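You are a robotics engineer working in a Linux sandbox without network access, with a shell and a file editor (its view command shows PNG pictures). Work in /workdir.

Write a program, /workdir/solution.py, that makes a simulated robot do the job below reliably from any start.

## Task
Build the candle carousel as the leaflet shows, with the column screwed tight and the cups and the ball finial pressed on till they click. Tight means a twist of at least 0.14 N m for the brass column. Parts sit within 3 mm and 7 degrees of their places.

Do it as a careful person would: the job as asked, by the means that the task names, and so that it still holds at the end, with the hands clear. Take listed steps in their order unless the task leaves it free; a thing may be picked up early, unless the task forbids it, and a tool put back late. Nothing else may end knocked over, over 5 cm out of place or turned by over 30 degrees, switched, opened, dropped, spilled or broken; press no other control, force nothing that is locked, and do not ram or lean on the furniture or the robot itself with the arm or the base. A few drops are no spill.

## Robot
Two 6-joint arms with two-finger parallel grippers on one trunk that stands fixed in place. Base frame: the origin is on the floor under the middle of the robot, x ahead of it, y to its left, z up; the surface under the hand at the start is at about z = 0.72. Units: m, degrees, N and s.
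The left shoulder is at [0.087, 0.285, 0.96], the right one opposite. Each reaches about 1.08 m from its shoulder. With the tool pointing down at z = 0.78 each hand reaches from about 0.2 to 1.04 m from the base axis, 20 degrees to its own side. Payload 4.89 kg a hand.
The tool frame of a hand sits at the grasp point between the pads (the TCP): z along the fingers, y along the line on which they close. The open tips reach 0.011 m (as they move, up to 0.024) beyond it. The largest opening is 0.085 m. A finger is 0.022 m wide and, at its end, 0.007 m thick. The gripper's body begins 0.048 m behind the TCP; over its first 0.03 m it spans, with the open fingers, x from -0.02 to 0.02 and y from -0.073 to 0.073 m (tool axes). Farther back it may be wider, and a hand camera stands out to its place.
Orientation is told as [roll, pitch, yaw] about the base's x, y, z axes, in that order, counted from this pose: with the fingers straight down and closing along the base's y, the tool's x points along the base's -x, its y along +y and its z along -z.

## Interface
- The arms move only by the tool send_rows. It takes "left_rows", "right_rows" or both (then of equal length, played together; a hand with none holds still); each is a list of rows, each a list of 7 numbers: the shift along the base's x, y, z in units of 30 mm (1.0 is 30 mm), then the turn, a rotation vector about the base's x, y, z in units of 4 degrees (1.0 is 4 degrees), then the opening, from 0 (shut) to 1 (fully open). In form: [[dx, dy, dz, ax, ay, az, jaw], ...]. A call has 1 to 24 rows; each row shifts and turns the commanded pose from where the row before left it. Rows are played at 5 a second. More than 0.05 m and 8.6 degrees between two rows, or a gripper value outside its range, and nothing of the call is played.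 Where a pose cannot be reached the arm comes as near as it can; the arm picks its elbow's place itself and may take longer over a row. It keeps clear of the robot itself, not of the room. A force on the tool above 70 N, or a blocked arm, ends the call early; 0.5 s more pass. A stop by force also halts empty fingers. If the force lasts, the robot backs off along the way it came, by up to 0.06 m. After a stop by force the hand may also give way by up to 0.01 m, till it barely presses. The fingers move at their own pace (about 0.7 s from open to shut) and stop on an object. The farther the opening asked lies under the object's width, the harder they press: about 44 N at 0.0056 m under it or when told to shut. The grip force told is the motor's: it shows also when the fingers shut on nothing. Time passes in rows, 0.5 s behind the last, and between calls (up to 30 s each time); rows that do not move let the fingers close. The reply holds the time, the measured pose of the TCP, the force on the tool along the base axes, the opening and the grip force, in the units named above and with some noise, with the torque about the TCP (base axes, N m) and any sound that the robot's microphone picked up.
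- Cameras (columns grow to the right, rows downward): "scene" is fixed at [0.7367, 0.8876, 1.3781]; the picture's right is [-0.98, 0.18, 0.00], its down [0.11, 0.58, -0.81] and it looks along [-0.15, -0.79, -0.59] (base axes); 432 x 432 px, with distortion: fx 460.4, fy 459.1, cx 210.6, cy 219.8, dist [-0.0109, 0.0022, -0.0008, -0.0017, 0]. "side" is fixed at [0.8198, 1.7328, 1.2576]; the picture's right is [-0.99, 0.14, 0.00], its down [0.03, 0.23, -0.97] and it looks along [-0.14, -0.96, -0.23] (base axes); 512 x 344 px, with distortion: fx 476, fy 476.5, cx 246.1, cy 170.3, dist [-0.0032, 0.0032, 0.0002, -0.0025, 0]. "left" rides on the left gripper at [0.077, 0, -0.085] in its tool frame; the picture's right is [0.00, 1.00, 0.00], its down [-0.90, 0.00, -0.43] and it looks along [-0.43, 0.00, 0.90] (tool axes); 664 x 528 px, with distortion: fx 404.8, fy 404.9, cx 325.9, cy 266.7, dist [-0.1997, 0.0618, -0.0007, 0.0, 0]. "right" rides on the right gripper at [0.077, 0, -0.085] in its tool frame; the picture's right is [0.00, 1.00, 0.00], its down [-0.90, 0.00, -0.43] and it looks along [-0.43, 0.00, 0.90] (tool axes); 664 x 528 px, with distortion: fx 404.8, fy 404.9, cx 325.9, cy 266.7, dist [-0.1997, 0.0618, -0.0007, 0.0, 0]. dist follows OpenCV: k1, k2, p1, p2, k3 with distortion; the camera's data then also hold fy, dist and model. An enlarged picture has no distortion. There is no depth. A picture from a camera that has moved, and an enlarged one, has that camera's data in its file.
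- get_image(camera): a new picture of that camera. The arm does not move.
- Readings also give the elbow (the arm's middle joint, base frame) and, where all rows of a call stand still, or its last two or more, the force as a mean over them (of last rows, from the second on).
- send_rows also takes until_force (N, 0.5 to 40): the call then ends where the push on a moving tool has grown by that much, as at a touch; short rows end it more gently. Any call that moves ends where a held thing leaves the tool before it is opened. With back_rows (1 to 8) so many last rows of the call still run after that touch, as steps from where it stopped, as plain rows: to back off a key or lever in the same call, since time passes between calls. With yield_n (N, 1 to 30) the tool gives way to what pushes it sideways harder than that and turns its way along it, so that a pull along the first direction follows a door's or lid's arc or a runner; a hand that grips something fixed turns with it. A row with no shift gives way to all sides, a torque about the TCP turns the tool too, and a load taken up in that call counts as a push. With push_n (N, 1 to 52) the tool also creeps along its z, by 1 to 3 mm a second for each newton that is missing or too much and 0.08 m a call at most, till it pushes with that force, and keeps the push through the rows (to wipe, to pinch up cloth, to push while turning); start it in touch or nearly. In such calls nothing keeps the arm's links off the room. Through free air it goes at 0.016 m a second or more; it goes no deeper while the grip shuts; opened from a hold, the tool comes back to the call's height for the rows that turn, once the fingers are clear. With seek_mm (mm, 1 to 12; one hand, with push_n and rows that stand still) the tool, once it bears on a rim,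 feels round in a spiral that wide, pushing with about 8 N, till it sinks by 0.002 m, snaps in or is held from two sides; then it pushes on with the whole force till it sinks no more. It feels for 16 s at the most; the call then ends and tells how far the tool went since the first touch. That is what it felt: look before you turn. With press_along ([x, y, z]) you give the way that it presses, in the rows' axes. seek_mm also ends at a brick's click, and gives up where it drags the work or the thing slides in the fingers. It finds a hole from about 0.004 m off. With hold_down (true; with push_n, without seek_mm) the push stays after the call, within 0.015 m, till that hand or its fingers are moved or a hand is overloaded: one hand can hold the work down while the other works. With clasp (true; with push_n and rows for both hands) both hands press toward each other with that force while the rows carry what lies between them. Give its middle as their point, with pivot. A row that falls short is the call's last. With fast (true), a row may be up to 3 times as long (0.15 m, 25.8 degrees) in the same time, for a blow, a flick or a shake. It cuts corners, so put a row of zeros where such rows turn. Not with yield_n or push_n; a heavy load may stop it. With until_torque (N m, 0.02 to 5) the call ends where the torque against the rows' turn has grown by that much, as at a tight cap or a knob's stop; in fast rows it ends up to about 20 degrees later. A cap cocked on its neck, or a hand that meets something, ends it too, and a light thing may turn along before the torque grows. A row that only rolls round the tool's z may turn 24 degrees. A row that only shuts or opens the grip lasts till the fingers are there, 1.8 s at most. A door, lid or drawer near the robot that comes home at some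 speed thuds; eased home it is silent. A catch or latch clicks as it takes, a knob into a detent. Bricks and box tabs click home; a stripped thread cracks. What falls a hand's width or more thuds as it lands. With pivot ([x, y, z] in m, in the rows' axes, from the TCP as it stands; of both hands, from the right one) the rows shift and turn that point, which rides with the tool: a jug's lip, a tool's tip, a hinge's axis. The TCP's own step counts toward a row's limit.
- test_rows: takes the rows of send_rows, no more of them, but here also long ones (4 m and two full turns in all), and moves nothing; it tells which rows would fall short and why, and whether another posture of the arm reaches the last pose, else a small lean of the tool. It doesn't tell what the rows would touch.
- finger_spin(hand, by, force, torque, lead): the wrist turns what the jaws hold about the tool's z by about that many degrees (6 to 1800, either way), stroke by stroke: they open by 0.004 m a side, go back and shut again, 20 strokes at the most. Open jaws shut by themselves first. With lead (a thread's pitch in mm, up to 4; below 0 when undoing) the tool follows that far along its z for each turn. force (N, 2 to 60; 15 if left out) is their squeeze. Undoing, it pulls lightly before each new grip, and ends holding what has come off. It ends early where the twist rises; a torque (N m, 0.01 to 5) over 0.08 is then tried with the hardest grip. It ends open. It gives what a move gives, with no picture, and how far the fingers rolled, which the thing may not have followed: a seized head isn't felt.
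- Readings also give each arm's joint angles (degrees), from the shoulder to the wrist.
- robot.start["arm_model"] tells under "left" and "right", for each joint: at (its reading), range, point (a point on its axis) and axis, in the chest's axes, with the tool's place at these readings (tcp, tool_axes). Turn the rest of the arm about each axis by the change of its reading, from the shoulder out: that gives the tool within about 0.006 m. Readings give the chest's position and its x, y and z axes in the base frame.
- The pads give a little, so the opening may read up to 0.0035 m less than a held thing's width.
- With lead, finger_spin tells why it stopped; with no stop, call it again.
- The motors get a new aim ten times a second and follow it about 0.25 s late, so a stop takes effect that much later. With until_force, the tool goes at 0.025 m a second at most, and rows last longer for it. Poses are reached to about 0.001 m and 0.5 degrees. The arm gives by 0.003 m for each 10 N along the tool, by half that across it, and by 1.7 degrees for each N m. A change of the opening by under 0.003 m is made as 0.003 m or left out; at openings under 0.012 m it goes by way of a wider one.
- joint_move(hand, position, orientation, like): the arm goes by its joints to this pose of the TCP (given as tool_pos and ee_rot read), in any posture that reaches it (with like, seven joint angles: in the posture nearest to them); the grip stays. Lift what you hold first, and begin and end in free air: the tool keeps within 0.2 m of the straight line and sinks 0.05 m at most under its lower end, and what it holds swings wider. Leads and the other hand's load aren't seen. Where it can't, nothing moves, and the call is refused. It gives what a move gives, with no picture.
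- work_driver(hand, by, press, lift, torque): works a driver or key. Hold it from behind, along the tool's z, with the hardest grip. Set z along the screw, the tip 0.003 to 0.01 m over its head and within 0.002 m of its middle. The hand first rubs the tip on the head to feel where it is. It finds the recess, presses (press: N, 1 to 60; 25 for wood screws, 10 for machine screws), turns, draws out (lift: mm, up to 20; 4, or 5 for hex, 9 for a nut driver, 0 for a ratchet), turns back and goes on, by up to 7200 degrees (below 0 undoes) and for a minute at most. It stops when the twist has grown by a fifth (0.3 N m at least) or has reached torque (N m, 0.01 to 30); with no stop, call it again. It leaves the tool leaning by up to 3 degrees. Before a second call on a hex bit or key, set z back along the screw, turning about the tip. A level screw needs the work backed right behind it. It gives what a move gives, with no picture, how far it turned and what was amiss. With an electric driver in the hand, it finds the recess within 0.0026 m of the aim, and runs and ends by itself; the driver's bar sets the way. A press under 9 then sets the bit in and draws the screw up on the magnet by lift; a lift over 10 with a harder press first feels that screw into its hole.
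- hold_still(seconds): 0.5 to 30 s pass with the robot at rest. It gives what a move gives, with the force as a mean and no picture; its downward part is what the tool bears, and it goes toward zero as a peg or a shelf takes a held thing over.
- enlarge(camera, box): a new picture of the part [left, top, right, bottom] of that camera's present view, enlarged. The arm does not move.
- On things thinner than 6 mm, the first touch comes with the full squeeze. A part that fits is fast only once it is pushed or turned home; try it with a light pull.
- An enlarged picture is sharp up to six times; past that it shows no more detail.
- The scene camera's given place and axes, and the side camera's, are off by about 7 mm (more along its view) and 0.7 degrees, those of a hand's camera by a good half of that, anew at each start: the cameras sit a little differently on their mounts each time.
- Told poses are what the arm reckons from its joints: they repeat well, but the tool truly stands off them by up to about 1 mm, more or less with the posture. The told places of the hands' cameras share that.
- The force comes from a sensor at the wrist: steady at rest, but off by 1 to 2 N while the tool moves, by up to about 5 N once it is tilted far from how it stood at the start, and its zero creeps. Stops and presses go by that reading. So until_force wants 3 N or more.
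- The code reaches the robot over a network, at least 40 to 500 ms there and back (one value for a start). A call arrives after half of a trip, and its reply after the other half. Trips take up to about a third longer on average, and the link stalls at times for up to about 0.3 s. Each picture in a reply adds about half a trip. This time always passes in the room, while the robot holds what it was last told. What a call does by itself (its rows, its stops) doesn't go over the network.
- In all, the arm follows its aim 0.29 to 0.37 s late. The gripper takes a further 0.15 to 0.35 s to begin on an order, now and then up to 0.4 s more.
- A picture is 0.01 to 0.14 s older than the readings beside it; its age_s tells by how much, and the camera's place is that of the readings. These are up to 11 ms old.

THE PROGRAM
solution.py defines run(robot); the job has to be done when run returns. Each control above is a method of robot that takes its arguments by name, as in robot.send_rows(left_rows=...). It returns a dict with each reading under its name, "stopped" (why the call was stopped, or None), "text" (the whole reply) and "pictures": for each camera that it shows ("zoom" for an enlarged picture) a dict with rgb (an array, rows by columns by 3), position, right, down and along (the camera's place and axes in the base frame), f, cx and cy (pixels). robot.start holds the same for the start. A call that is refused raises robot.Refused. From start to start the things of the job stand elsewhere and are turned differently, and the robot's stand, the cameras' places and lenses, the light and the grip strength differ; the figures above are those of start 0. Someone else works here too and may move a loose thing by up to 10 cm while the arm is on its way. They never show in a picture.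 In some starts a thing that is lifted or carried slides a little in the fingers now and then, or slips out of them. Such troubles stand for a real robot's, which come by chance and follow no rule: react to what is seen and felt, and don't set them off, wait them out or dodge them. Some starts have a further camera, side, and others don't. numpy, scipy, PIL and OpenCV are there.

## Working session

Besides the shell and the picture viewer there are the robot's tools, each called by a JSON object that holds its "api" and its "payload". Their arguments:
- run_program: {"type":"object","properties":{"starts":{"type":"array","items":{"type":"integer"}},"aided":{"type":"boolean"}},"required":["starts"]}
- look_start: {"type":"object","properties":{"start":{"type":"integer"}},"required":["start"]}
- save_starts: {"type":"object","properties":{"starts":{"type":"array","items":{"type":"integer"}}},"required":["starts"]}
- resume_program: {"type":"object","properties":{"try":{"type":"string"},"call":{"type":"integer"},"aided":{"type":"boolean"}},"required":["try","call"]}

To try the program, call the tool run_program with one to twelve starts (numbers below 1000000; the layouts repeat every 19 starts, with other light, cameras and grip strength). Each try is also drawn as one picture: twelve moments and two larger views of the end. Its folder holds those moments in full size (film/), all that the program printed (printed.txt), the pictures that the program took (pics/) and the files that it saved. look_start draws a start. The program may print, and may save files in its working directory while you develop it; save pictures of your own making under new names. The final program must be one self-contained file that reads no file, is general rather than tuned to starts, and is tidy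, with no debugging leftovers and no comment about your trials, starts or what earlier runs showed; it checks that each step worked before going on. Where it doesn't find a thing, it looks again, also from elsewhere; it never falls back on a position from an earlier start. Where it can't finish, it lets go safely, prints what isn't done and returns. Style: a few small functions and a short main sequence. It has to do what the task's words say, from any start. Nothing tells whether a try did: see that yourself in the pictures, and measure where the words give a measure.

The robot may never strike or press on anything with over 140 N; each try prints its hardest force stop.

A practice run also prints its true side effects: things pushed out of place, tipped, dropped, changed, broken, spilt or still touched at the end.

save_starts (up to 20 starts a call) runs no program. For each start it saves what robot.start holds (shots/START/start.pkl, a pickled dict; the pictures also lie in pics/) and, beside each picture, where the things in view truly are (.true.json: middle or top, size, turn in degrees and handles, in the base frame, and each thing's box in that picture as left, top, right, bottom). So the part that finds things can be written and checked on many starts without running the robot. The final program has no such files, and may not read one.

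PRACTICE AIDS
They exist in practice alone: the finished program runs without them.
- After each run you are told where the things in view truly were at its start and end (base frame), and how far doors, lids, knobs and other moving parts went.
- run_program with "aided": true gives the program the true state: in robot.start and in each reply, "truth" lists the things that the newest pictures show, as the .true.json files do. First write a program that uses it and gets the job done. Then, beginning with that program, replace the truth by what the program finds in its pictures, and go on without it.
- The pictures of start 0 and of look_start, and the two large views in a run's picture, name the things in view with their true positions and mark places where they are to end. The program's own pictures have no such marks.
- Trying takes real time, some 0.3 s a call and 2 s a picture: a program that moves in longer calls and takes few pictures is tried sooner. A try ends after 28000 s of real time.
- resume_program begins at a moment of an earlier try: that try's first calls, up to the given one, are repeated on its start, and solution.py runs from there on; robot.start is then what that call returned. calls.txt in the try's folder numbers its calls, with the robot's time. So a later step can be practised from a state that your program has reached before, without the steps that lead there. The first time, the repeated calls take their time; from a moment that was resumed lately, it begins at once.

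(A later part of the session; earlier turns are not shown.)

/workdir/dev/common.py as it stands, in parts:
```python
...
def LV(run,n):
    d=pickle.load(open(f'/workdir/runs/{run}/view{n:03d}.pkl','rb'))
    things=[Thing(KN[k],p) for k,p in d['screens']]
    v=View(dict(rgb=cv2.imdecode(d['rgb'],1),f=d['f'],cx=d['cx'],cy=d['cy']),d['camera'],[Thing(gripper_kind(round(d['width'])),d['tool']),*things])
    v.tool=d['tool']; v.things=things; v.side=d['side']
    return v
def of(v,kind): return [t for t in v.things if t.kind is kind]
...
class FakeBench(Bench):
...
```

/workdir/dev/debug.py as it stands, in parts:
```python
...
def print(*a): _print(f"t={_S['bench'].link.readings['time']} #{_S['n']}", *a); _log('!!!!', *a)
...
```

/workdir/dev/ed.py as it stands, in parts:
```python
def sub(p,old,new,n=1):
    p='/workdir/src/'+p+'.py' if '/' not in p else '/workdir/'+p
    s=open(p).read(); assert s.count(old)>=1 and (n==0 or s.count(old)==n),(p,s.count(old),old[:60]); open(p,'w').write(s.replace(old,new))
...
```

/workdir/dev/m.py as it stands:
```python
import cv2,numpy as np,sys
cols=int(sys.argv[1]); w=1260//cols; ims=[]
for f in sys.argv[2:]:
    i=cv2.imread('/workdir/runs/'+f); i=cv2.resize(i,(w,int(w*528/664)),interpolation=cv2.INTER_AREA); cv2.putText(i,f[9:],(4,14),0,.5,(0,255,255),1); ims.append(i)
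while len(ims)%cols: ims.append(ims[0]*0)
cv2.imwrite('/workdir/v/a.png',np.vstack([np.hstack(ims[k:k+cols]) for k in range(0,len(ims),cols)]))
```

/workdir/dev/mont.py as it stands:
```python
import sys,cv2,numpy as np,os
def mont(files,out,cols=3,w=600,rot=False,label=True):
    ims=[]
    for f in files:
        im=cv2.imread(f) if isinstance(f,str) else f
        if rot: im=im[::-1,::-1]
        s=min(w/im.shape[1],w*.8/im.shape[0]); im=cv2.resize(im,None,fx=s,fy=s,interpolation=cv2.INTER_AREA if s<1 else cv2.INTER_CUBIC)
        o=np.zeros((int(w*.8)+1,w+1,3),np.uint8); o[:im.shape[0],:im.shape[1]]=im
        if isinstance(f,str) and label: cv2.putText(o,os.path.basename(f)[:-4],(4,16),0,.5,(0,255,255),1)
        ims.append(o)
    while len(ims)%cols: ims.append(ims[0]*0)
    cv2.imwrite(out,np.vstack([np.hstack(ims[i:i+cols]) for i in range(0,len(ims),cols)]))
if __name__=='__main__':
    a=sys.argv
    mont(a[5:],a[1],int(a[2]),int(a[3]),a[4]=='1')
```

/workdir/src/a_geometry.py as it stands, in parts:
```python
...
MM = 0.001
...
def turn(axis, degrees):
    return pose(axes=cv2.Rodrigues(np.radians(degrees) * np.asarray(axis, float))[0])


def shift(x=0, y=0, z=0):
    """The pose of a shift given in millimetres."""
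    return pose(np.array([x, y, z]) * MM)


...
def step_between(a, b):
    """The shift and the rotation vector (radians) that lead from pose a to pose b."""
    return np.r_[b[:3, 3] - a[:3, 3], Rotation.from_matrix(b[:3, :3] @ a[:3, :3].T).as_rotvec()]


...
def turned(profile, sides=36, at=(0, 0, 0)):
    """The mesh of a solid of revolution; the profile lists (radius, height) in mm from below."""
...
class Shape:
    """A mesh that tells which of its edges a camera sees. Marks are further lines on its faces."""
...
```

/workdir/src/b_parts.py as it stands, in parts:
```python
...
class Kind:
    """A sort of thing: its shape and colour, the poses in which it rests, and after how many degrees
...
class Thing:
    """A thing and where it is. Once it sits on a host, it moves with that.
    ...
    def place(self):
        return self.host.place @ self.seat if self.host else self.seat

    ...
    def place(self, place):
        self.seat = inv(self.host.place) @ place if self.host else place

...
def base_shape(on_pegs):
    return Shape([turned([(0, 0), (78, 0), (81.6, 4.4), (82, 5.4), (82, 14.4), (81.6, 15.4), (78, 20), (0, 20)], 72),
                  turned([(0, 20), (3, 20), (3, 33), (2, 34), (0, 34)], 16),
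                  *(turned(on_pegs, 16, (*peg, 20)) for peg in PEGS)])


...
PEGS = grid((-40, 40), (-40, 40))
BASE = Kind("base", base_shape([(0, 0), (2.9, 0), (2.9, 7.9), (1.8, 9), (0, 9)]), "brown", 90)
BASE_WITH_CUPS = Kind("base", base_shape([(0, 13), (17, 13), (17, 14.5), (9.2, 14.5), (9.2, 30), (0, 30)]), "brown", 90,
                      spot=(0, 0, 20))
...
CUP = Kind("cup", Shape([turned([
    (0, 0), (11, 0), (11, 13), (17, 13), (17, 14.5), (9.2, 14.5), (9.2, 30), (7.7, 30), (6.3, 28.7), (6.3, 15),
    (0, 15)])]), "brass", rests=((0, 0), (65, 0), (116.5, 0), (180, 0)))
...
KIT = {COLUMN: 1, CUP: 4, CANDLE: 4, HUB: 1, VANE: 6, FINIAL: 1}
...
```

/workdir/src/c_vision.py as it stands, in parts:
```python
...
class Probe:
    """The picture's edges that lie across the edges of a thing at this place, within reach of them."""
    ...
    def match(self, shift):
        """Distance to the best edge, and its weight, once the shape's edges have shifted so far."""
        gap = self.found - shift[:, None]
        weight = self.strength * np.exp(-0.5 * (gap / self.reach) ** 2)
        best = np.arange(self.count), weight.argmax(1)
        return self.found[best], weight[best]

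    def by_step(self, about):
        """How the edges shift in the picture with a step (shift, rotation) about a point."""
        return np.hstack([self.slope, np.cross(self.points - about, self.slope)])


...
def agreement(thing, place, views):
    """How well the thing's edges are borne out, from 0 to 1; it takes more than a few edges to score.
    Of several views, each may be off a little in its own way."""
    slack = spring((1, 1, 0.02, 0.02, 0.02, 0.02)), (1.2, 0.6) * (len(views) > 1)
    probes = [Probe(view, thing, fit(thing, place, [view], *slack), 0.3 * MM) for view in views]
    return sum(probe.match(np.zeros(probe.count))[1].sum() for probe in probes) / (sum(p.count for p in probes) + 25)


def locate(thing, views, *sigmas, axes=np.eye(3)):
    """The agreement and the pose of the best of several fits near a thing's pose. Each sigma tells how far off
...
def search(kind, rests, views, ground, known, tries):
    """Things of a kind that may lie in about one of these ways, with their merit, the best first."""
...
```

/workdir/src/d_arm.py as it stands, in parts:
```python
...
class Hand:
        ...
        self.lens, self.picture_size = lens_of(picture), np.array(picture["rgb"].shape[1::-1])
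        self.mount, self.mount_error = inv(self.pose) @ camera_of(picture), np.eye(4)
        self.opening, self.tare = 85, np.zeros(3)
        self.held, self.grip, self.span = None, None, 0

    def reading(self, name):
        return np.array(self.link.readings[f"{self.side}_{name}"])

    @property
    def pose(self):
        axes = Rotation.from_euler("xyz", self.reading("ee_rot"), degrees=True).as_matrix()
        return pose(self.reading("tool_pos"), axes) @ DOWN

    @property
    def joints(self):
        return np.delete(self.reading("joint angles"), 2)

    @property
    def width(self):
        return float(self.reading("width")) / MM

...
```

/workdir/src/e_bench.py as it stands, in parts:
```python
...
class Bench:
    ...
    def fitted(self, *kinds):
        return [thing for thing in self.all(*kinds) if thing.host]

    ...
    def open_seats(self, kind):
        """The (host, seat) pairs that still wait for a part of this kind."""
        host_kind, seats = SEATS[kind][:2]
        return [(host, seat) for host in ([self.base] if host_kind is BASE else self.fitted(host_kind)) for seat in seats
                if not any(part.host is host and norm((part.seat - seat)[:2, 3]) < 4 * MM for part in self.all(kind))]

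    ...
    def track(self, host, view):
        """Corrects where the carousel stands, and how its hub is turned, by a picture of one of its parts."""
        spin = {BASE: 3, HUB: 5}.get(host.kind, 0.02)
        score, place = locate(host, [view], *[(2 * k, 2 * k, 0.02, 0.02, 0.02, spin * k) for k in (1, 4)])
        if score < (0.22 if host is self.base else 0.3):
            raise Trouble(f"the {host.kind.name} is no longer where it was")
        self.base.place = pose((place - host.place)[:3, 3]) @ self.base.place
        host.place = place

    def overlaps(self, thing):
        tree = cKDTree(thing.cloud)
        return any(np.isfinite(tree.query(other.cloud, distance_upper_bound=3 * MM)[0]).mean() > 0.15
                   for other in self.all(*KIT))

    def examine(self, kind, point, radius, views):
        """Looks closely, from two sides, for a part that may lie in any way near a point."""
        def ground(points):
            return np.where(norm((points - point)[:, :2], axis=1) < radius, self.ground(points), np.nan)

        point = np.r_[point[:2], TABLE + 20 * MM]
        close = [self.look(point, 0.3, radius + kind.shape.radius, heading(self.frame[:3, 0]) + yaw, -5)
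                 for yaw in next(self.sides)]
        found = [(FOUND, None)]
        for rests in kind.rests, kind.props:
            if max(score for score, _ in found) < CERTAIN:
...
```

```bash
cd /workdir && python dev/m.py 2 runs/030_start73/o146_candle.jpg runs/030_start73/o147_candle.jpg runs/030_start73/o146_hub.jpg runs/030_start73/o147_hub.jpg
```

```text
[ WARN:0@0.008] global loadsave.cpp:275 findDecoder imread_('/workdir/runs/runs/030_start73/o146_candle.jpg'): can't open/read file: check file path/integrity
Traceback (most recent call last):
  File "/workdir/dev/m.py", line 4, in <module>
    i=cv2.imread('/workdir/runs/'+f); i=cv2.resize(i,(w,int(w*528/664)),interpolation=cv2.INTER_AREA); cv2.putText(i,f[9:],(4,14),0,.5,(0,255,255),1); ims.append(i)
                                        ~~~~~~~~~~^^^^^^^^^^^^^^^^^^^^^^^^^^^^^^^^^^^^^^^^^^^^^^^^^^^
cv2.error: OpenCV(4.12.0) /io/opencv/modules/imgproc/src/resize.cpp:4208: error: (-215:Assertion failed) !ssize.empty() in function 'resize'
```

View /workdir/v/a.png

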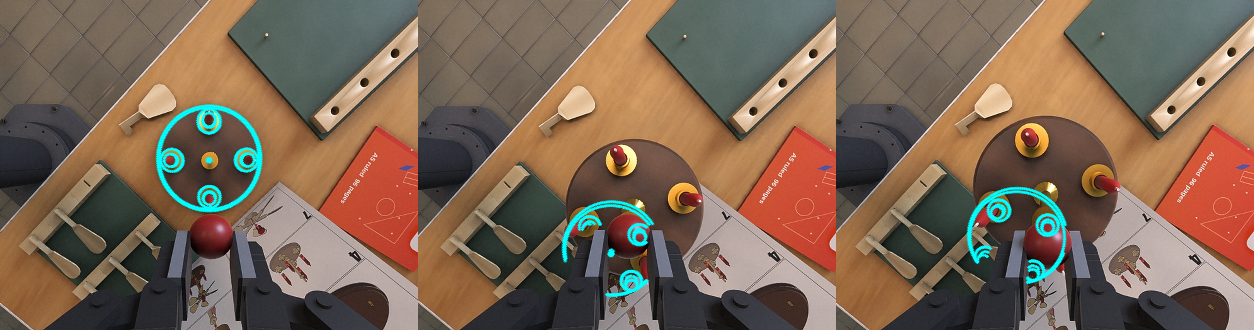

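```bash
cd /workdir && python dev/m.py 2 030_start73/o146_candle.jpg 030_start73/o147_candle.jpg; grep -n "== cup call" runs/030_start73/log.txt | head -2; awk '/== cup call/{c++} c==1' runs/030_start73/log.txt | cut -c1-170
```

```text
128:== cup call 129 t=283.0 cpu=51
156:== cup call 179 t=359.6 cpu=55
== cup call 129 t=283.0 cpu=51
  pick cup cost 13 left at [830.03 281.52 742.97] part tilt 0 doubt 0.3 tool tilt 0 hold tilt 0 lean 0 cpu=52
   v29 cup a=0.66 d=[ 1.25  1.43 -0.1 ] r=[-0.33 -0.13 -0.01] at=[831.33 282.87 727.87] 0.1s
    #133 t=292.2 {'until_force': 6} p=[0.8317, 0.2836, 0.7685] F=[0.3, 0.0, 0.5] Tz=0.03 w=0.028  
   v32 cup a=0.65 d=[-0.15 -0.41  0.34] r=[-0.35  0.29 -0.01] at=[781.73  32.58 774.05] 0.1s
   v33 base a=0.44 d=[ 3.19 -2.46 -0.  ] r=[-0.    0.    0.35] at=[819.09 -14.12 719.99] 1.0s
    #144 t=308.1 {'until_force': 6} p=[0.7833, 0.0304, 0.7967] F=[0.7, 0.4, 0.5] Tz=0.03 w=0.0187  
    #145 t=309.4 {'until_force': 6} p=[0.783, 0.0294, 0.7919] F=[0.8, -0.1, 0.5] Tz=0.02 w=0.0187  
    #146 t=312.0 {'until_force': 6} p=[0.7832, 0.0297, 0.7805] F=[0.3, 0.3, 1.3] Tz=-0.01 w=0.0187  row 10 (left hand): touch
  inserted, left [-0.24 -0.17 -0.04] calls 3
   v34 cup a=0.60 d=[-0.64 -0.34 -0.61] r=[-0.41 -0.11  0.04] at=[783.35  29.78 740.69] 0.1s
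== fast cup call 149 t=314.9 cpu=54
   v35 cup a=0.57 d=[-0.79 -0.71 -0.  ] r=[0. 0. 0.] at=[783.18  29.52 741.29] 0.1s
    #153 t=322.3 {'until_force': 6} p=[0.7825, 0.03, 0.7956] F=[0.4, 0.1, 1.1] Tz=0.01 w=0.0  row 4 (left hand): touch
    #154 t=324.0 {'push_n': 15} p=[0.7827, 0.0299, 0.7955] F=[-3.3, 2.1, 15.7] Tz=0.02 w=0.0  
    #155 t=325.8 {'push_n': 24} p=[0.7826, 0.0299, 0.7954] F=[-6.3, 3.1, 25.0] Tz=0.01 w=0.0  
    #156 t=327.6 {'push_n': 32} p=[0.7824, 0.03, 0.7953] F=[-7.0, 3.0, 32.0] Tz=-0.01 w=0.0  
    #157 t=329.3 {'push_n': 39} p=[0.7822, 0.03, 0.7953] F=[-2.5, 1.8, 40.1] Tz=0.02 w=0.0  
    #158 t=331.1 {'push_n': 46} p=[0.7822, 0.03, 0.7952] F=[-3.8, 2.5, 45.7] Tz=0.08 w=0.0  
    #159 t=332.8 {'push_n': 52} p=[0.7822, 0.03, 0.7952] F=[-2.8, 2.2, 50.8] Tz=-0.01 w=0.0  
   v36 cup a=0.60 d=[-2.73  1.05 -0.  ] r=[-0.  0. -0.] at=[780.45  30.56 741.29] 0.1s
    #168 t=343.8 {'until_force': 6} p=[0.7801, 0.031, 0.7955] F=[-0.4, 0.0, 1.9] Tz=0.01 w=0.0  row 4 (left hand): touch
    #169 t=345.6 {'push_n': 15} p=[0.78, 0.031, 0.7953] F=[-3.7, 2.0, 13.9] Tz=0.0 w=0.0  
    #170 t=347.3 {'push_n': 24} p=[0.7799, 0.0311, 0.7952] F=[-3.8, 0.9, 25.4] Tz=0.02 w=0.0  
    #171 t=349.1 {'push_n': 32} p=[0.7799, 0.031, 0.7952] F=[-4.5, 4.7, 31.9] Tz=-0.02 w=0.0  
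    #172 t=350.8 {'push_n': 39} p=[0.7799, 0.031, 0.7951] F=[-4.9, 1.7, 35.5] Tz=-0.01 w=0.0  
    #173 t=352.6 {'push_n': 46} p=[0.7798, 0.031, 0.7951] F=[-5.2, 3.5, 46.5] Tz=-0.02 w=0.0  
    #174 t=354.3 {'push_n': 52} p=[0.7797, 0.031, 0.7951] F=[-4.6, 2.8, 52.3] Tz=0.02 w=0.0  
```

View /workdir/v/a.png

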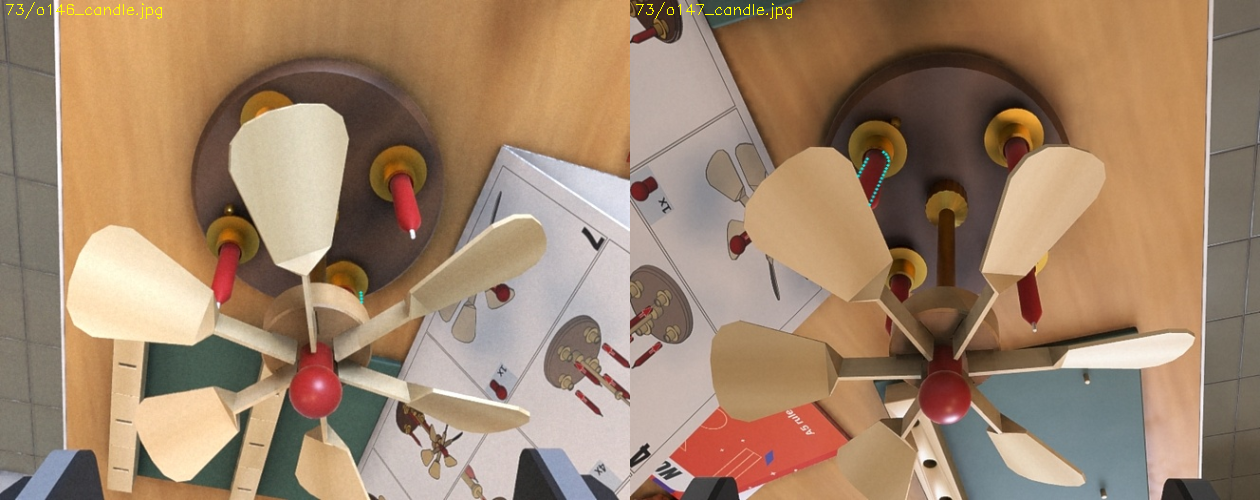

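```bash
cd /workdir && ls runs/030_start73/o0[0-4]*base* ; python dev/m.py 2 $(cd runs; ls 030_start73/o0[0-4]*base* | sed -n '3,5p') 030_start73/o034_cup.jpg
```

```text
runs/030_start73/o018_base.jpg
runs/030_start73/o019_base.jpg
runs/030_start73/o026_base.jpg
runs/030_start73/o033_base.jpg
runs/030_start73/o041_base.jpg
runs/030_start73/o049_base.jpg
```

View /workdir/v/a.png

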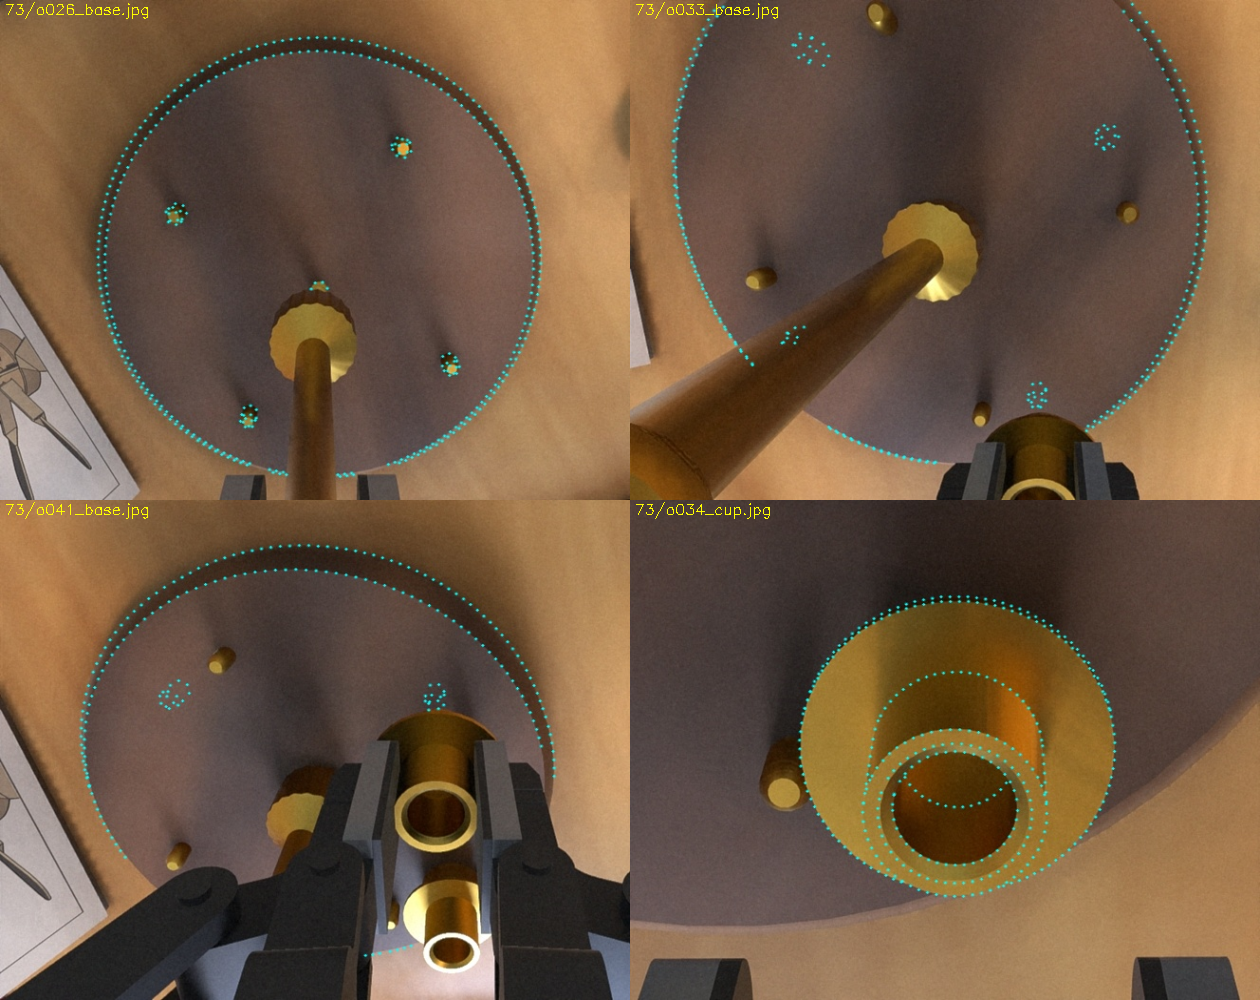

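```bash
cd /workdir && awk '/== fast column/{c=1} /== cup call/{c=0} c==1' runs/030_start73/log.txt | cut -c1-190; for r in runs/030_start* runs/025_start*; do echo -n "$r: "; awk '/== cup call/{c++} c==1' $r/log.txt | grep " base a=" | head -1 | cut -c1-90; done
```

```text
== fast column call 77 t=188.7 cpu=50
   v28 column a=0.58 d=[-0.16 -0.15 -0.  ] r=[-0.   -0.01 -0.  ] at=[815.89 -11.66 745.  ] 0.0s
    #82 t=198.7 {'until_force': 6} p=[0.8166, -0.012, 0.8816] F=[0.3, 0.0, 0.3] Tz=0.01 w=0.0305  
    #84 t=205.3 {'push_n': 12, 'until_torque': 0.1} p=[0.8192, -0.0115, 0.8819] F=[7.4, 0.1, 12.2] Tz=0.02 w=0.0175  
    #90 t=214.2 {'until_force': 6} p=[0.8163, -0.0123, 0.8808] F=[0.2, -0.3, 0.3] Tz=-0.01 w=0.0305  
    #92 t=219.7 {'push_n': 12, 'until_torque': 0.1} p=[0.8146, -0.0111, 0.8801] F=[-5.1, 4.2, 11.3] Tz=0.05 w=0.0173  
    #98 t=229.0 {'until_force': 6} p=[0.8164, -0.0113, 0.8813] F=[0.4, -0.4, 0.3] Tz=0.0 w=0.0305  
    #100 t=234.7 {'push_n': 12, 'until_torque': 0.1} p=[0.8195, -0.0095, 0.8812] F=[7.2, 1.0, 11.0] Tz=0.01 w=0.0173  
    #106 t=244.1 {'until_force': 6} p=[0.8162, -0.0113, 0.8802] F=[0.6, -0.2, 0.0] Tz=0.0 w=0.0305  
    #108 t=249.8 {'push_n': 12, 'until_torque': 0.1} p=[0.8186, -0.0123, 0.88] F=[7.4, -1.9, 11.8] Tz=0.03 w=0.0175  
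    #115 t=259.8 {'until_force': 6} p=[0.8161, -0.0116, 0.8804] F=[0.5, -0.1, -0.5] Tz=0.0 w=0.0305  
    #117 t=265.5 {'push_n': 12, 'until_torque': 0.1} p=[0.8174, -0.0136, 0.8779] F=[-0.1, -0.6, -0.2] Tz=-0.1 w=0.0173  row 15 (left hand): the torque grew by the amount asked
    #120 t=271.8 {'until_force': 6} p=[0.8158, -0.0112, 0.8719] F=[0.8, -0.2, 0.3] Tz=0.02 w=0.0305  
    #121 t=273.6 {'until_force': 5} p=[0.8162, -0.0114, 0.8614] F=[-0.2, -0.1, 1.4] Tz=0.02 w=0.0305  row 6 (left hand): touch
    #123 t=275.9 {'push_n': 20} p=[0.8169, -0.0119, 0.8613] F=[-0.3, 1.6, 10.3] Tz=0.25 w=0.0185  
runs/030_start68:    v25 base a=0.40 d=[ 1.24  1.97 -0.  ] r=[-0.   -0.   -0.22] at=[699.18 -31.61 720.  ] 1
runs/030_start69:    v25 base a=0.43 d=[0.82 0.02 0.01] r=[-0.    0.   -0.25] at=[677.63  11.91 720.01] 1.0s
runs/030_start70:    v23 base a=0.57 d=[-0.34 -0.95  0.  ] r=[ 0.    0.   -2.55] at=[ 636.22 -162.9   720.  
runs/030_start71:    v23 base a=0.39 d=[-0.05 -0.88  0.01] r=[ 0.    0.   -1.61] at=[625.45  72.93 720.  ] 1
runs/030_start72:    v23 base a=0.42 d=[ 0.49 -1.96  0.  ] r=[-0.   -0.   -3.37] at=[573.2  -79.54 720.  ] 1
runs/030_start73:    v33 base a=0.44 d=[ 3.19 -2.46 -0.  ] r=[-0.    0.    0.35] at=[819.09 -14.12 719.99] 1
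runs/030_start74:    v25 base a=0.46 d=[-0.1  -0.45  0.01] r=[0.   0.   6.47] at=[679.35 -47.09 720.  ] 1.1s
runs/030_start75:    v23 base a=0.40 d=[0.33 0.89 0.  ] r=[0. 0. 5.] at=[664.41 -32.83 720.  ] 1.1s
runs/030_start85:    v25 base a=0.46 d=[ 0.65 -0.19  0.  ] r=[-0.    0.    0.05] at=[593.35  16.97 720.  ] 1
runs/025_start49:    v19 base a=0.41 d=[0.02 0.43 0.  ] r=[ 0.   -0.   -0.35] at=[700.09 -30.85 720.  ] 1.3s
runs/025_start50:    v29 base a=0.45 d=[-0.36  0.    0.01] r=[-0.    0.   -0.69] at=[675.88  13.16 720.01] 1
runs/025_start51:    v19 base a=0.53 d=[ 0.59 -0.52 -0.01] r=[-0.    0.    0.26] at=[ 638.06 -163.55  719.99
runs/025_start52:    v19 base a=0.33 d=[0.45 0.8  0.  ] r=[0.   0.   1.91] at=[627.51  73.91 720.  ] 1.2s
runs/025_start53:    v19 base a=0.42 d=[-1.07 -0.08  0.01] r=[-0.    0.   -4.01] at=[572.04 -77.14 720.01] 1
runs/025_start54:    v19 base a=0.52 d=[0.71 0.15 0.01] r=[ 0.   -0.    4.41] at=[816.02 -11.2  720.01] 1.2s
runs/025_start55:    v19 base a=0.45 d=[ 0.57 -0.8   0.01] r=[-0.    0.    1.49] at=[680.88 -47.26 720.01] 1
runs/025_start56:    v19 base a=0.43 d=[-0.3   0.23  0.  ] r=[-0.   -0.    5.19] at=[662.78 -33.23 720.  ] 1
runs/025_start66:    v19 base a=0.46 d=[ 0.25 -0.8   0.  ] r=[ 0.   -0.   -1.62] at=[593.37  17.06 720.  ] 1
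runs/025_start67:    v19 base a=0.45 d=[-0.22 -0.62  0.01] r=[-0.    0.    0.51] at=[ 607.92 -130.69  720.01
```

```bash
cd /workdir && cat > dev/endchk.py <<'E'
import glob,re,numpy as np,sys
for r in sorted(glob.glob('/workdir/runs/0[23]*/log.txt')):
    t=open(r).read()
    if '== end' not in t: continue
    s=t.split('== end')[1]
    out=[]
    for kind in ('candle','vane'):
        L=re.findall(r'v\d+ %s a=([\d.-]+) d=\[([^]]*)\] r=\[([^]]*)\]'%kind,s)
        best=[]
        for a,b in zip(L[::2],L[1::2]):
            c=[(np.linalg.norm(np.array(x[1].split(),float)),float(x[0])) for x in (a,b) if float(x[0])>0.33]
            best.append('%.1f'%min(c)[0] if c else '(%.2f)'%max(float(a[0]),float(b[0])))
        out.append(' '.join(best))
    print(r.split('/')[3],' | '.join(out))
E
python dev/endchk.py
```

```text
022_start57 0.3 (0.16) 0.4 0.3 | 0.9 1.2 1.7 0.8 0.9 0.5
025_start49 0.4 0.4 0.1 0.3 | 0.4 0.7 0.5 0.5 0.4 0.3
025_start52 0.1 0.8 0.4 0.5 | 0.9 0.8 0.9 0.5 0.7 0.7
025_start54 0.3 0.5 0.1 0.3 | 0.5 0.4 0.4 0.1 0.5 0.2
025_start55 0.3 0.4 0.3 0.0 | 0.8 0.6 0.7 0.9 0.6 0.8
025_start67 0.2 0.4 (0.30) 0.4 | 0.6 0.7 0.7 0.1 0.4 0.4
028_start50 0.8 0.4 0.9 0.6 | 1.0 1.0 0.8 0.6 1.0 0.9
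030_start68 0.3 0.2 0.5 0.3 | 0.7 1.4 0.5 0.6 1.1 0.2
030_start69 0.1 0.4 0.6 0.5 | 0.8 1.0 0.9 0.6 0.5 0.7
030_start70 0.6 0.8 (0.32) 0.8 | 0.4 0.9 0.1 0.9 0.3 0.7
030_start71 (0.15) 0.2 0.2 0.2 | 1.2 0.8 0.5 0.7 0.9 0.7
030_start72 0.2 0.5 0.4 0.4 | 0.9 0.6 0.6 0.7 0.4 0.8
030_start73 4.5 4.2 4.6 (0.21) 1.3 0.2 (0.16) (0.25) (0.12) 1.9 (0.21) 1.4 1.8 0.2 (0.17) (0.12) (0.23) (0.24) (0.13) 1.9 0.8 (0.07) (0.09) (0.12) (0.03) (0.26) (0.15) (0.21) (0.07) (0.12) 0.7 (0.10) (0.19) (0.17) (0.12) (0.14) 0.8 2.1 0.5 (0.00) (0.07) (0.12) (0.15) (0.26) (0.08) (0.11) (0.04) (0.05) (0.06) 1.0 (0.01) (0.07) (0.12) (0.16) (0.08) (0.06) (0.08) (0.08) (0.10) (0.10) 0.9 (0.00) (0.12) (0.16) (0.07) (0.09) (0.10) (0.11) (0.07) 0.8 (0.00) (0.16) (0.17) (0.10) (0.12) (0.18) (0.16) (0.11) (0.15) 0.4 (0.01) (0.20) (0.16) (0.07) (0.03) (0.06) (0.07) 0.7 | 0.5 0.5 0.8 1.1 0.3 1.0 0.6 1.1 0.6 0.1 1.0 0.7 0.8 (0.08) 0.3 0.2 0.8 1.6 (0.14) (0.18) (0.15) (0.12) (0.12) (0.09) (0.13) (0.03) (0.03) (0.18) (0.02) (0.06) (0.06) (0.13) 0.9 0.6 0.7 1.1 0.9 (0.10) (0.08) (0.07) (0.11) (0.09) (0.09) (0.08) (0.08) (0.09) 0.5 0.7 0.7 0.3 0.2 (0.10) (0.08) (0.06) (0.06) (0.09) (0.06) (0.06) (0.07) 1.0 0.3 0.5 0.3 0.6 0.3 (0.08) (0.10) (0.08) (0.07) (0.08) (0.07) 1.0 0.2 0.5 0.3 0.7 0.1 (0.09) (0.18) (0.06) (0.12) (0.09) (0.14) (0.09) (0.03) (0.18) (0.06) (0.03) (0.07) (0.10) 0.8 0.3 0.6 0.1 0.5 0.2 (0.08) (0.08) (0.08) (0.11) (0.04) (0.07) (0.06) (0.09) 0.5 0.7 0.8 0.4 0.8 0.3 (0.08) (0.08) (0.07) (0.10) (0.09) (0.06) (0.05) (0.07)
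030_start74 1.2 0.4 0.3 2.2 | 1.2 0.9 0.9 2.0 0.9 1.0
030_start75 0.3 0.2 0.5 0.6 | 1.0 0.7 0.9 0.3 1.0 0.4
030_start85 0.1 0.1 0.3 0.1 | 0.7 1.0 0.5 0.5 0.7 0.5
```

```bash
cd /workdir && cat dev/common.py; cat dev/ed.py; cat dev/tp.py
```

```text
import sys,pickle,glob,os
sys.path.insert(0,'/workdir/dev')
for _f in sorted(glob.glob('/workdir/src/*.py')): exec(compile(open(_f).read(),_f,'exec'))
from ortho0 import L,frame
from mont import mont
np.set_printoptions(precision=3,suppress=True,linewidth=170)
def overlay(view,things,k=1.,step=2):
    im=cv2.resize(view.rgb[...,::-1],None,fx=k,fy=k,interpolation=cv2.INTER_CUBIC)
    for t in things:
        for p in view.edges(t,t.place)[1][::step]:
            cv2.circle(im,tuple(((p+.5)*k*16-8).astype(int)),14,(255,255,0),-1,cv2.LINE_AA,4)
    return im
KN={k.name:k for k in (*KIT,BASE,VANE_TRAY,PARTS_TRAY,LEAFLET)}
def LV(run,n):
    d=pickle.load(open(f'/workdir/runs/{run}/view{n:03d}.pkl','rb'))
    things=[Thing(KN[k],p) for k,p in d['screens']]
    v=View(dict(rgb=cv2.imdecode(d['rgb'],1),f=d['f'],cx=d['cx'],cy=d['cy']),d['camera'],[Thing(gripper_kind(round(d['width'])),d['tool']),*things])
    v.tool=d['tool']; v.things=things; v.side=d['side']
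    return v
def of(v,kind): return [t for t in v.things if t.kind is kind]
def desc(p): return np.r_[p[:3,3]*1e3, heading(p[:3,0]), angle(p[:3,2],Z)].round(2)
class FakeBench(Bench):
    def __init__(self,run,state=None):
        state=state or sorted(glob.glob(f'/workdir/runs/{run}/state*.pkl'))[0]
        s=pickle.load(open(state if '/' in str(state) else f'/workdir/runs/{run}/state{state:04d}.pkl','rb'))
        self.frame=s['frame']; self.s=s
        self.things=[Thing(KN[d[0]],d[1]) for d in s['things']]
        for t,d in zip(self.things,s['things']): t.host,t.doubt,t.fast=None if d[2] is None else self.things[d[2]],d[3],d[4]
        self.base=self.all(BASE)[0]
        self.hands=[]
        for side,d in zip(HANDS,s['hands']):
            h=Hand.__new__(Hand); h.side=side; h.arm=Arm(side,np.array([0,0,.96])); h.held=None
            h.mount,h.mount_error,h.opening,h.lens,h.picture_size=d
            h.link=type('L',(),{})(); h.link.readings={side+'_joint angles':list(np.insert(PARKED,2,0))}
            self.hands.append(h)
        self.active=self.hands[s['active']]
def sweep_views(run,b,ns,correct=True):
    views=[LV(run,n) for n in ns]
    for v in views:
        if correct: v.camera=v.camera@b.hands[HANDS.index(v.side)].mount_error
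        v.screens[1:]=b.things
    return views
def surveys(run):
    """(first view number of the sweep, state call before it) for every survey in a run's log."""
    import re
    out=[]; last=None; call=None
    L=open(f'/workdir/runs/{run}/log.txt').read().split('\n'); trouble=False
    for l in L:
        m=re.match(r'== .* call (\d+)',l)
        if m and os.path.exists(f'/workdir/runs/{run}/state{int(m[1]):04d}.pkl'): call=int(m[1])
        if l.startswith('!!!! Trouble'): trouble=True
        m=re.match(r'   v(\d+) (base|hub)',l)
        if m and trouble and call: out.append((int(m[1])-5,call)); trouble=False
    return out
def sub(p,old,new,n=1):
    p='/workdir/src/'+p+'.py' if '/' not in p else '/workdir/'+p
    s=open(p).read(); assert s.count(old)>=1 and (n==0 or s.count(old)==n),(p,s.count(old),old[:60]); open(p,'w').write(s.replace(old,new))
def between(p,a,b,new):
    p='/workdir/src/'+p+'.py' if '/' not in p else '/workdir/'+p
    s=open(p).read(); i=s.index(a); j=s.index(b,i+1) if b else len(s); open(p,'w').write(s[:i]+new+s[j:])
exec(open('/workdir/dev/common.py').read())
import time
OUT=[]; PATHS=[]
def setj(h,j,width=None):
    h.link.readings[h.side+'_joint angles']=list(np.insert(j,2,0))
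    if width is not None: h.link.readings[h.side+'_width']=width*MM
Hand.pose=property(lambda h:h.arm.frames(h.joints)[0])
def _follow(h,path):
    if h.held and len(path)>1:
        w=np.array([(p@h.grip)[:3,3] for p in path]); PATHS.append((h.held.kind.name,w))
        if os.environ.get('ROADS'): OUT[-1]+=f" ({len(path)} top{(w[:,2].max()-max(w[0,2],w[-1,2]))*1e3:.0f} len{norm(np.diff(w,axis=0),axis=1).sum()/norm(w[0]-w[-1]):.1f})"
    j=h.arm.solve(path[-1]); assert np.isfinite(j).all(); setj(h,j)
    if h.held: h.held.place=h.pose@h.grip
Hand.follow=_follow
def pick_up(b,way):
    p=way.thing; tilt=angle(p.place[:3,2],Z); lean=angle(way.hold[:3,1],way.approach[:3,1]); tt=angle((p.place@way.approach)[:3,2],-Z)
    OUT.append(f"{p.kind.name[:3]}{'' if tilt<5 else '/%d'%tilt}:{way.hand.side[0]}{way.cost:.0f}"+(f" t{tt:.0f}h{angle(way.hold[:3,2],-Z):.0f}l{lean:.0f}" if tilt>5 else '')+(' BLADE' if p.kind is VANE and way.width>5 else ''))
    h=way.hand; h.opening=agape(way.width); setj(h,h.joints,h.opening)
    b.go(h,p.place@way.approach@shift(z=-60))
    setj(h,h.arm.solve(shift(z=LIFT)@p.place@way.approach),way.width)
    h.held,h.grip,h.span=p,inv(way.hold),way.width; p.place=h.pose@h.grip
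def _leave(h,place):
    setj(h,h.arm.solve(tool_for(h,place)@shift(z=-60)),agape(h.span)); h.held=None
def put_down(b,hand,places):
    p=hand.held; place=places[carry(b,hand,places,LIFT)]; _leave(hand,place); p.place=place; OUT[-1]+=' >'
def simulate(b,label):
    """Plans the whole job offline."""
    OUT.clear(); PATHS.clear()
    for h in b.hands: setj(h,PARKED,85)
    while True:
        step=next_step(b)
        if not step: break
        if step.func is make_fast:
            p=step.args[1]; p.fast=True; p.seat=p.seat@shift(z=-SEATS[p.kind][3]); continue
        kind=step.args[1]; seats=b.open_seats(kind); goals=[h.place@s for h,s in seats]; lift=SEATS[kind][2]+HOVER
        t=time.process_time()
        try:
            if kind is HUB: clear_finial(b)
            fetch(b,kind,goals,lift)
            if not b.active.held: continue
            h=b.active; p=h.held; k=carry(b,h,goals,lift)
        except Trouble as e: OUT.append(f'TROUBLE {e}'); break
        _leave(h,goals[k]); p.host,p.seat=seats[k]; p.seat=p.seat@shift(z=SEATS[kind][3])
        if time.process_time()-t>9: OUT[-1]+=f' [{time.process_time()-t:.0f}s]'
    print(label,'; '.join(OUT),flush=True)
if __name__=='__main__':
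    for run in sys.argv[1:]:
        b=FakeBench(run)
        if os.environ.get('FRESH'):
            b.things=[t for t in b.things if t.kind not in KIT]; n=b.s['views']-10; b.find_parts(sweep_views(run,b,range(n,n+5)))
        simulate(b,run)
```

```bash
cd /workdir && PYTHONPATH=dev python - <<'E'
from ed import *
sub('b_parts','''BASE = Kind("base", base_shape([(0, 0), (2.9, 0), (2.9, 7.9), (1.8, 9), (0, 9)]), "brown", 90)
''','''PEG_PROFILE = [(0, 0), (2.9, 0), (2.9, 7.9), (1.8, 9), (0, 9)]
PEG = Kind("peg", Shape([turned(PEG_PROFILE, 16)]))
BASE = Kind("base", base_shape(PEG_PROFILE), "brown", 90)
''')
sub('c_vision','''    def by_step(self, about):''','''    @property
    def support(self):
        return self.match(np.zeros(self.count))[1].sum()

    def by_step(self, about):''')
sub('c_vision','''    return sum(probe.match(np.zeros(probe.count))[1].sum() for probe in probes) / (sum(p.count for p in probes) + 25)''',
'''    return sum(probe.support for probe in probes) / (sum(probe.count for probe in probes) + 25)''')
sub('e_bench','''        host.place = place

''','''        host.place = place
        if host is self.base:
            self.find_turn(view)

    def find_turn(self, view):
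        """Finds how the round base is turned, by its free pegs and the cups that are fast on it.
        Of the four turns in which it looks the same, it gets that nearest to its last one."""
        marks = [Thing(PEG, seat, base) for base, seat in self.open_seats(CUP)]
        marks += [cup for cup in self.fitted(CUP) if cup.fast]
        places, merits = [self.base.place @ turn(Z, degrees) for degrees in range(-44, 45, 2)], []
        for self.base.place in places:
            merits.append(sum(Probe(view, mark, mark.place, 1.5 * MM).support for mark in marks))
        self.base.place = places[np.argmax(merits)]
        self.merits = merits
        self.base.place = locate(self.base, [view], (2, 2, 0.02, 0.02, 0.02, 2))[1]

''')
E
cat > dev/turn.py <<'E'
exec(open('/workdir/dev/common.py').read())
import re,time
rng=np.random.default_rng(0)
for run in sys.argv[1:]:
    L=open(f'/workdir/runs/{run}/log.txt').read().split('\n'); call=None; out=[]
    for l in L:
        m=re.match(r'== (.*) call (\d+)',l)
        if m and os.path.exists(f'/workdir/runs/{run}/state{int(m[2]):04d}.pkl'): call=int(m[2])
        m=re.match(r'   v(\d+) base a=(\S+) d=\[(.*?)\] r=\[(.*?)\]',l)
        if m and call:
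            b=FakeBench(run,call); v=LV(run,int(m[1]))
            b.base.place=of(v,BASE)[0].place
            keep=[t for t in v.things if t.kind is not BASE and not any(t.kind is f.kind and norm(t.spot-f.spot)<.003 for f in b.fitted(*KIT))]
            v.screens[1:]=keep+[b.base]+b.fitted(*KIT)
            true=pose(np.array(m[3].split(),float)*MM)@b.base.place@turn(Z,float(m[4].split()[2]))
            b.base.place=shift(*rng.uniform(-3,3,2))@true@turn(Z,rng.uniform(-30,30))
            t=time.process_time()
            try: b.track(b.base,v)
            except Trouble: out.append('T'); continue
            d=step_between(true,b.base.place); me=np.array(b.merits); k=me.argmax(); far=np.abs((np.arange(45)-k+22)%45-22)>4
            out.append('%.1f/%.1f r%.1f'%(norm(d[:2])/MM,np.degrees(d[5]),me[k]/me[far].max()))
    print(run,' | '.join(out),'%.1fs'%(time.process_time()-t),flush=True)
E
export OMP_NUM_THREADS=1; (python dev/turn.py $(cd runs; ls -d 030*) > /tmp/a.txt &  python dev/turn.py $(cd runs; ls -d 025*) > /tmp/b.txt; wait); cat /tmp/a.txt /tmp/b.txt
```

```text
030_start68 0.0/0.0 r7.5 | 0.0/-0.0 r7.3 | 2.3/-0.2 r7.7 | 0.0/-0.0 r7.1 | 0.0/0.0 r3.2 | 0.0/0.0 r3.0 | 0.0/0.2 r2.4 2.8s
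030_start69 0.0/-0.0 r34.7 | 0.0/0.0 r9.7 | 0.0/-0.0 r7.6 | 0.0/0.0 r3.8 | 0.0/-0.1 r1.8 2.2s
030_start70 0.0/-0.0 r18.8 | 0.0/-0.0 r5.9 | 0.0/0.0 r3.9 | 0.0/-0.0 r3.8 | 0.0/-0.1 r2.7 | 0.9/-0.1 r2.7 | 0.0/0.0 r2.8 2.3s
030_start71 0.0/-0.0 r10.2 | 0.0/0.0 r11.5 | 0.0/0.0 r3.6 | 0.0/0.0 r3.5 | 0.0/-0.0 r2.8 1.9s
030_start72 0.0/-0.0 r18.9 | 0.0/-0.0 r14.0 | 0.0/0.0 r7.4 | 0.0/0.0 r4.8 | 0.0/0.1 r2.7 | 1.0/-0.2 r2.8 | 0.0/0.0 r2.5 2.4s
030_start73 0.0/-0.0 r5.3 | 0.6/0.6 r8.4 | 0.0/0.0 r7.4 | 0.0/-20.8 r6.0 | 0.0/69.8 r1.1 | 0.0/-20.6 r1.0 | 0.0/-5.3 r1.2 2.6s
030_start74 0.0/-0.0 r9.2 | 0.0/0.0 r9.2 | 0.0/-0.0 r3.8 | 1.4/0.1 r4.6 | 0.0/0.0 r7.9 | 0.0/-0.0 r4.3 | 0.0/-0.5 r2.4 | 0.0/-0.3 r2.7 | 1.2/1.1 r2.2 3.2s
030_start75 0.0/-0.0 r8.1 | 0.0/0.0 r6.3 | 0.0/0.0 r5.3 | 0.0/0.0 r2.7 | 0.0/-0.0 r2.4 2.6s
030_start85 0.0/-0.0 r14.0 | 0.0/0.0 r8.6 | 0.7/0.1 r11.0 | 0.0/-0.0 r11.8 | 0.0/0.0 r7.1 | 0.0/0.0 r3.9 | 0.0/0.0 r3.0 2.3s
025_start49 0.0/0.0 r14.2 | 0.0/0.0 r9.0 | 0.0/0.0 r4.1 | 1.4/0.0 r4.2 | 0.0/0.0 r3.9 | 0.0/-0.0 r3.4 | 0.0/-0.0 r2.1 2.9s
025_start50 0.0/-0.0 r10.8 | 0.4/-0.2 r10.8 | 0.0/0.0 r29.9 | 0.0/0.0 r7.4 | 0.0/0.0 r6.8 | 0.0/0.0 r3.3 | 0.0/-0.2 r1.8 2.2s
025_start51 0.0/-0.0 r17.6 | 0.0/-0.0 r7.0 | 0.0/-0.0 r4.5 | 0.0/-0.1 r3.3 | 1.0/0.2 r3.3 | 0.0/-0.0 r3.4 | 0.0/-0.0 r2.7 1.9s
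025_start52 0.0/0.0 r15.1 | 0.0/0.0 r15.4 | 0.0/-0.0 r5.6 | 0.0/0.0 r4.5 | 0.0/0.0 r3.0 2.3s
025_start53 0.0/0.0 r12.1 | 0.0/-0.0 r18.8 | 0.0/-0.0 r8.2 | 0.0/0.0 r4.0 | 0.0/0.0 r2.7 2.4s
025_start54 0.0/-0.0 r5.8 | 0.0/0.0 r8.3 | 0.0/0.0 r3.6 | 0.0/0.0 r3.8 | 0.0/0.0 r2.6 1.0s
025_start55 0.0/0.0 r19.9 | 0.0/0.0 r14.3 | 0.0/-0.0 r8.0 | 0.0/0.0 r3.6 | 0.0/0.1 r2.4 2.9s
025_start56 0.0/-0.0 r9.4 | 0.0/0.0 r12.0 | 0.0/0.0 r5.4 | 0.0/-0.0 r2.8 | 0.0/-0.1 r2.5 2.8s
025_start66 0.0/0.0 r19.2 | 0.0/-0.0 r6.9 | 0.0/0.0 r3.6 | 0.0/-0.0 r3.4 | 0.0/0.0 r2.8 2.3s
025_start67 0.0/0.0 r11.6 | 0.0/0.0 r11.1 | 0.0/-0.0 r7.4 | 0.0/0.1 r2.8 | 1.6/0.0 r3.3 | 0.0/0.0 r3.4 | 0.0/0.0 r2.6 2.3s
```

```bash
cd /workdir && cat > dev/turn2.py <<'E'
exec(open('/workdir/dev/common.py').read())
import re,time
rng=np.random.default_rng(0)
for run in sys.argv[1:]:
    t=open(f'/workdir/runs/{run}/log.txt').read()
    m=re.search(r'== end call (\d+).*\n   v(\d+)',t)
    if not m: continue
    out=[]
    for n in (int(m[2]),int(m[2])+1):
        b=FakeBench(run,int(m[1])); v=LV(run,n); v.screens[1:]=b.things; true=b.base.place
        b.base.place=shift(*rng.uniform(-2,2,2))@true@turn(Z,rng.uniform(-8,8))
        t0=time.process_time()
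        try: b.track(b.base,v)
        except Trouble: out.append('T'); continue
        d=step_between(true,b.base.place); me=np.array(b.merits); k=me.argmax(); far=np.abs((np.arange(45)-k+22)%45-22)>5
        out.append('%.1f/%.1f r%.1f a%.2f'%(norm(d[:2])/MM,np.degrees(d[5]),me[k]/me[far].max(),agreement(b.base,b.base.place,[v])))
    print(run,' | '.join(out),'%.1fs'%(time.process_time()-t0),flush=True)
E
export OMP_NUM_THREADS=1; (python dev/turn2.py $(cd runs; ls -d 030*) > /tmp/a.txt &  python dev/turn2.py $(cd runs; ls -d 025* 028* 022*) > /tmp/b.txt; wait); cat /tmp/a.txt /tmp/b.txt
```

```text
030_start68 0.5/0.7 r2.1 a0.43 | 0.7/0.7 r2.6 a0.45 3.3s
030_start69 0.2/-1.1 r2.4 a0.40 | 0.5/0.1 r3.0 a0.45 3.2s
030_start70 1.4/-0.3 r3.9 a0.47 | 0.6/0.9 r2.8 a0.47 3.0s
030_start71 0.5/0.6 r2.6 a0.41 | 0.9/0.5 r3.0 a0.53 1.2s
030_start72 0.4/0.3 r2.8 a0.42 | 0.9/0.5 r3.6 a0.47 3.2s
030_start73 0.8/-4.0 r1.8 a0.48 | 0.5/3.2 r1.3 a0.37 2.9s
030_start74 0.5/1.1 r3.3 a0.39 | 0.5/-0.8 r2.7 a0.43 3.0s
030_start75 1.0/0.5 r2.4 a0.42 | 0.4/0.0 r3.3 a0.44 3.0s
030_start85 0.5/0.4 r2.1 a0.43 | 0.4/-0.8 r3.7 a0.48 3.1s
022_start57 0.3/0.8 r2.2 a0.44 | 0.7/0.7 r3.2 a0.49 3.1s
025_start49 0.5/0.7 r2.3 a0.41 | 0.1/-0.0 r2.7 a0.48 3.3s
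025_start52 1.3/-0.1 r2.9 a0.45 | 0.7/0.5 r3.5 a0.48 3.2s
025_start54 0.3/1.1 r2.0 a0.41 | 0.2/0.5 r2.9 a0.44 3.1s
025_start55 0.3/0.1 r2.3 a0.45 | 0.5/-1.5 r2.3 a0.51 1.8s
025_start67 1.1/0.2 r2.0 a0.45 | 0.6/-0.9 r3.1 a0.49 3.1s
028_start50 0.9/-0.8 r2.1 a0.44 | 0.1/-0.7 r2.4 a0.53 1.2s
```

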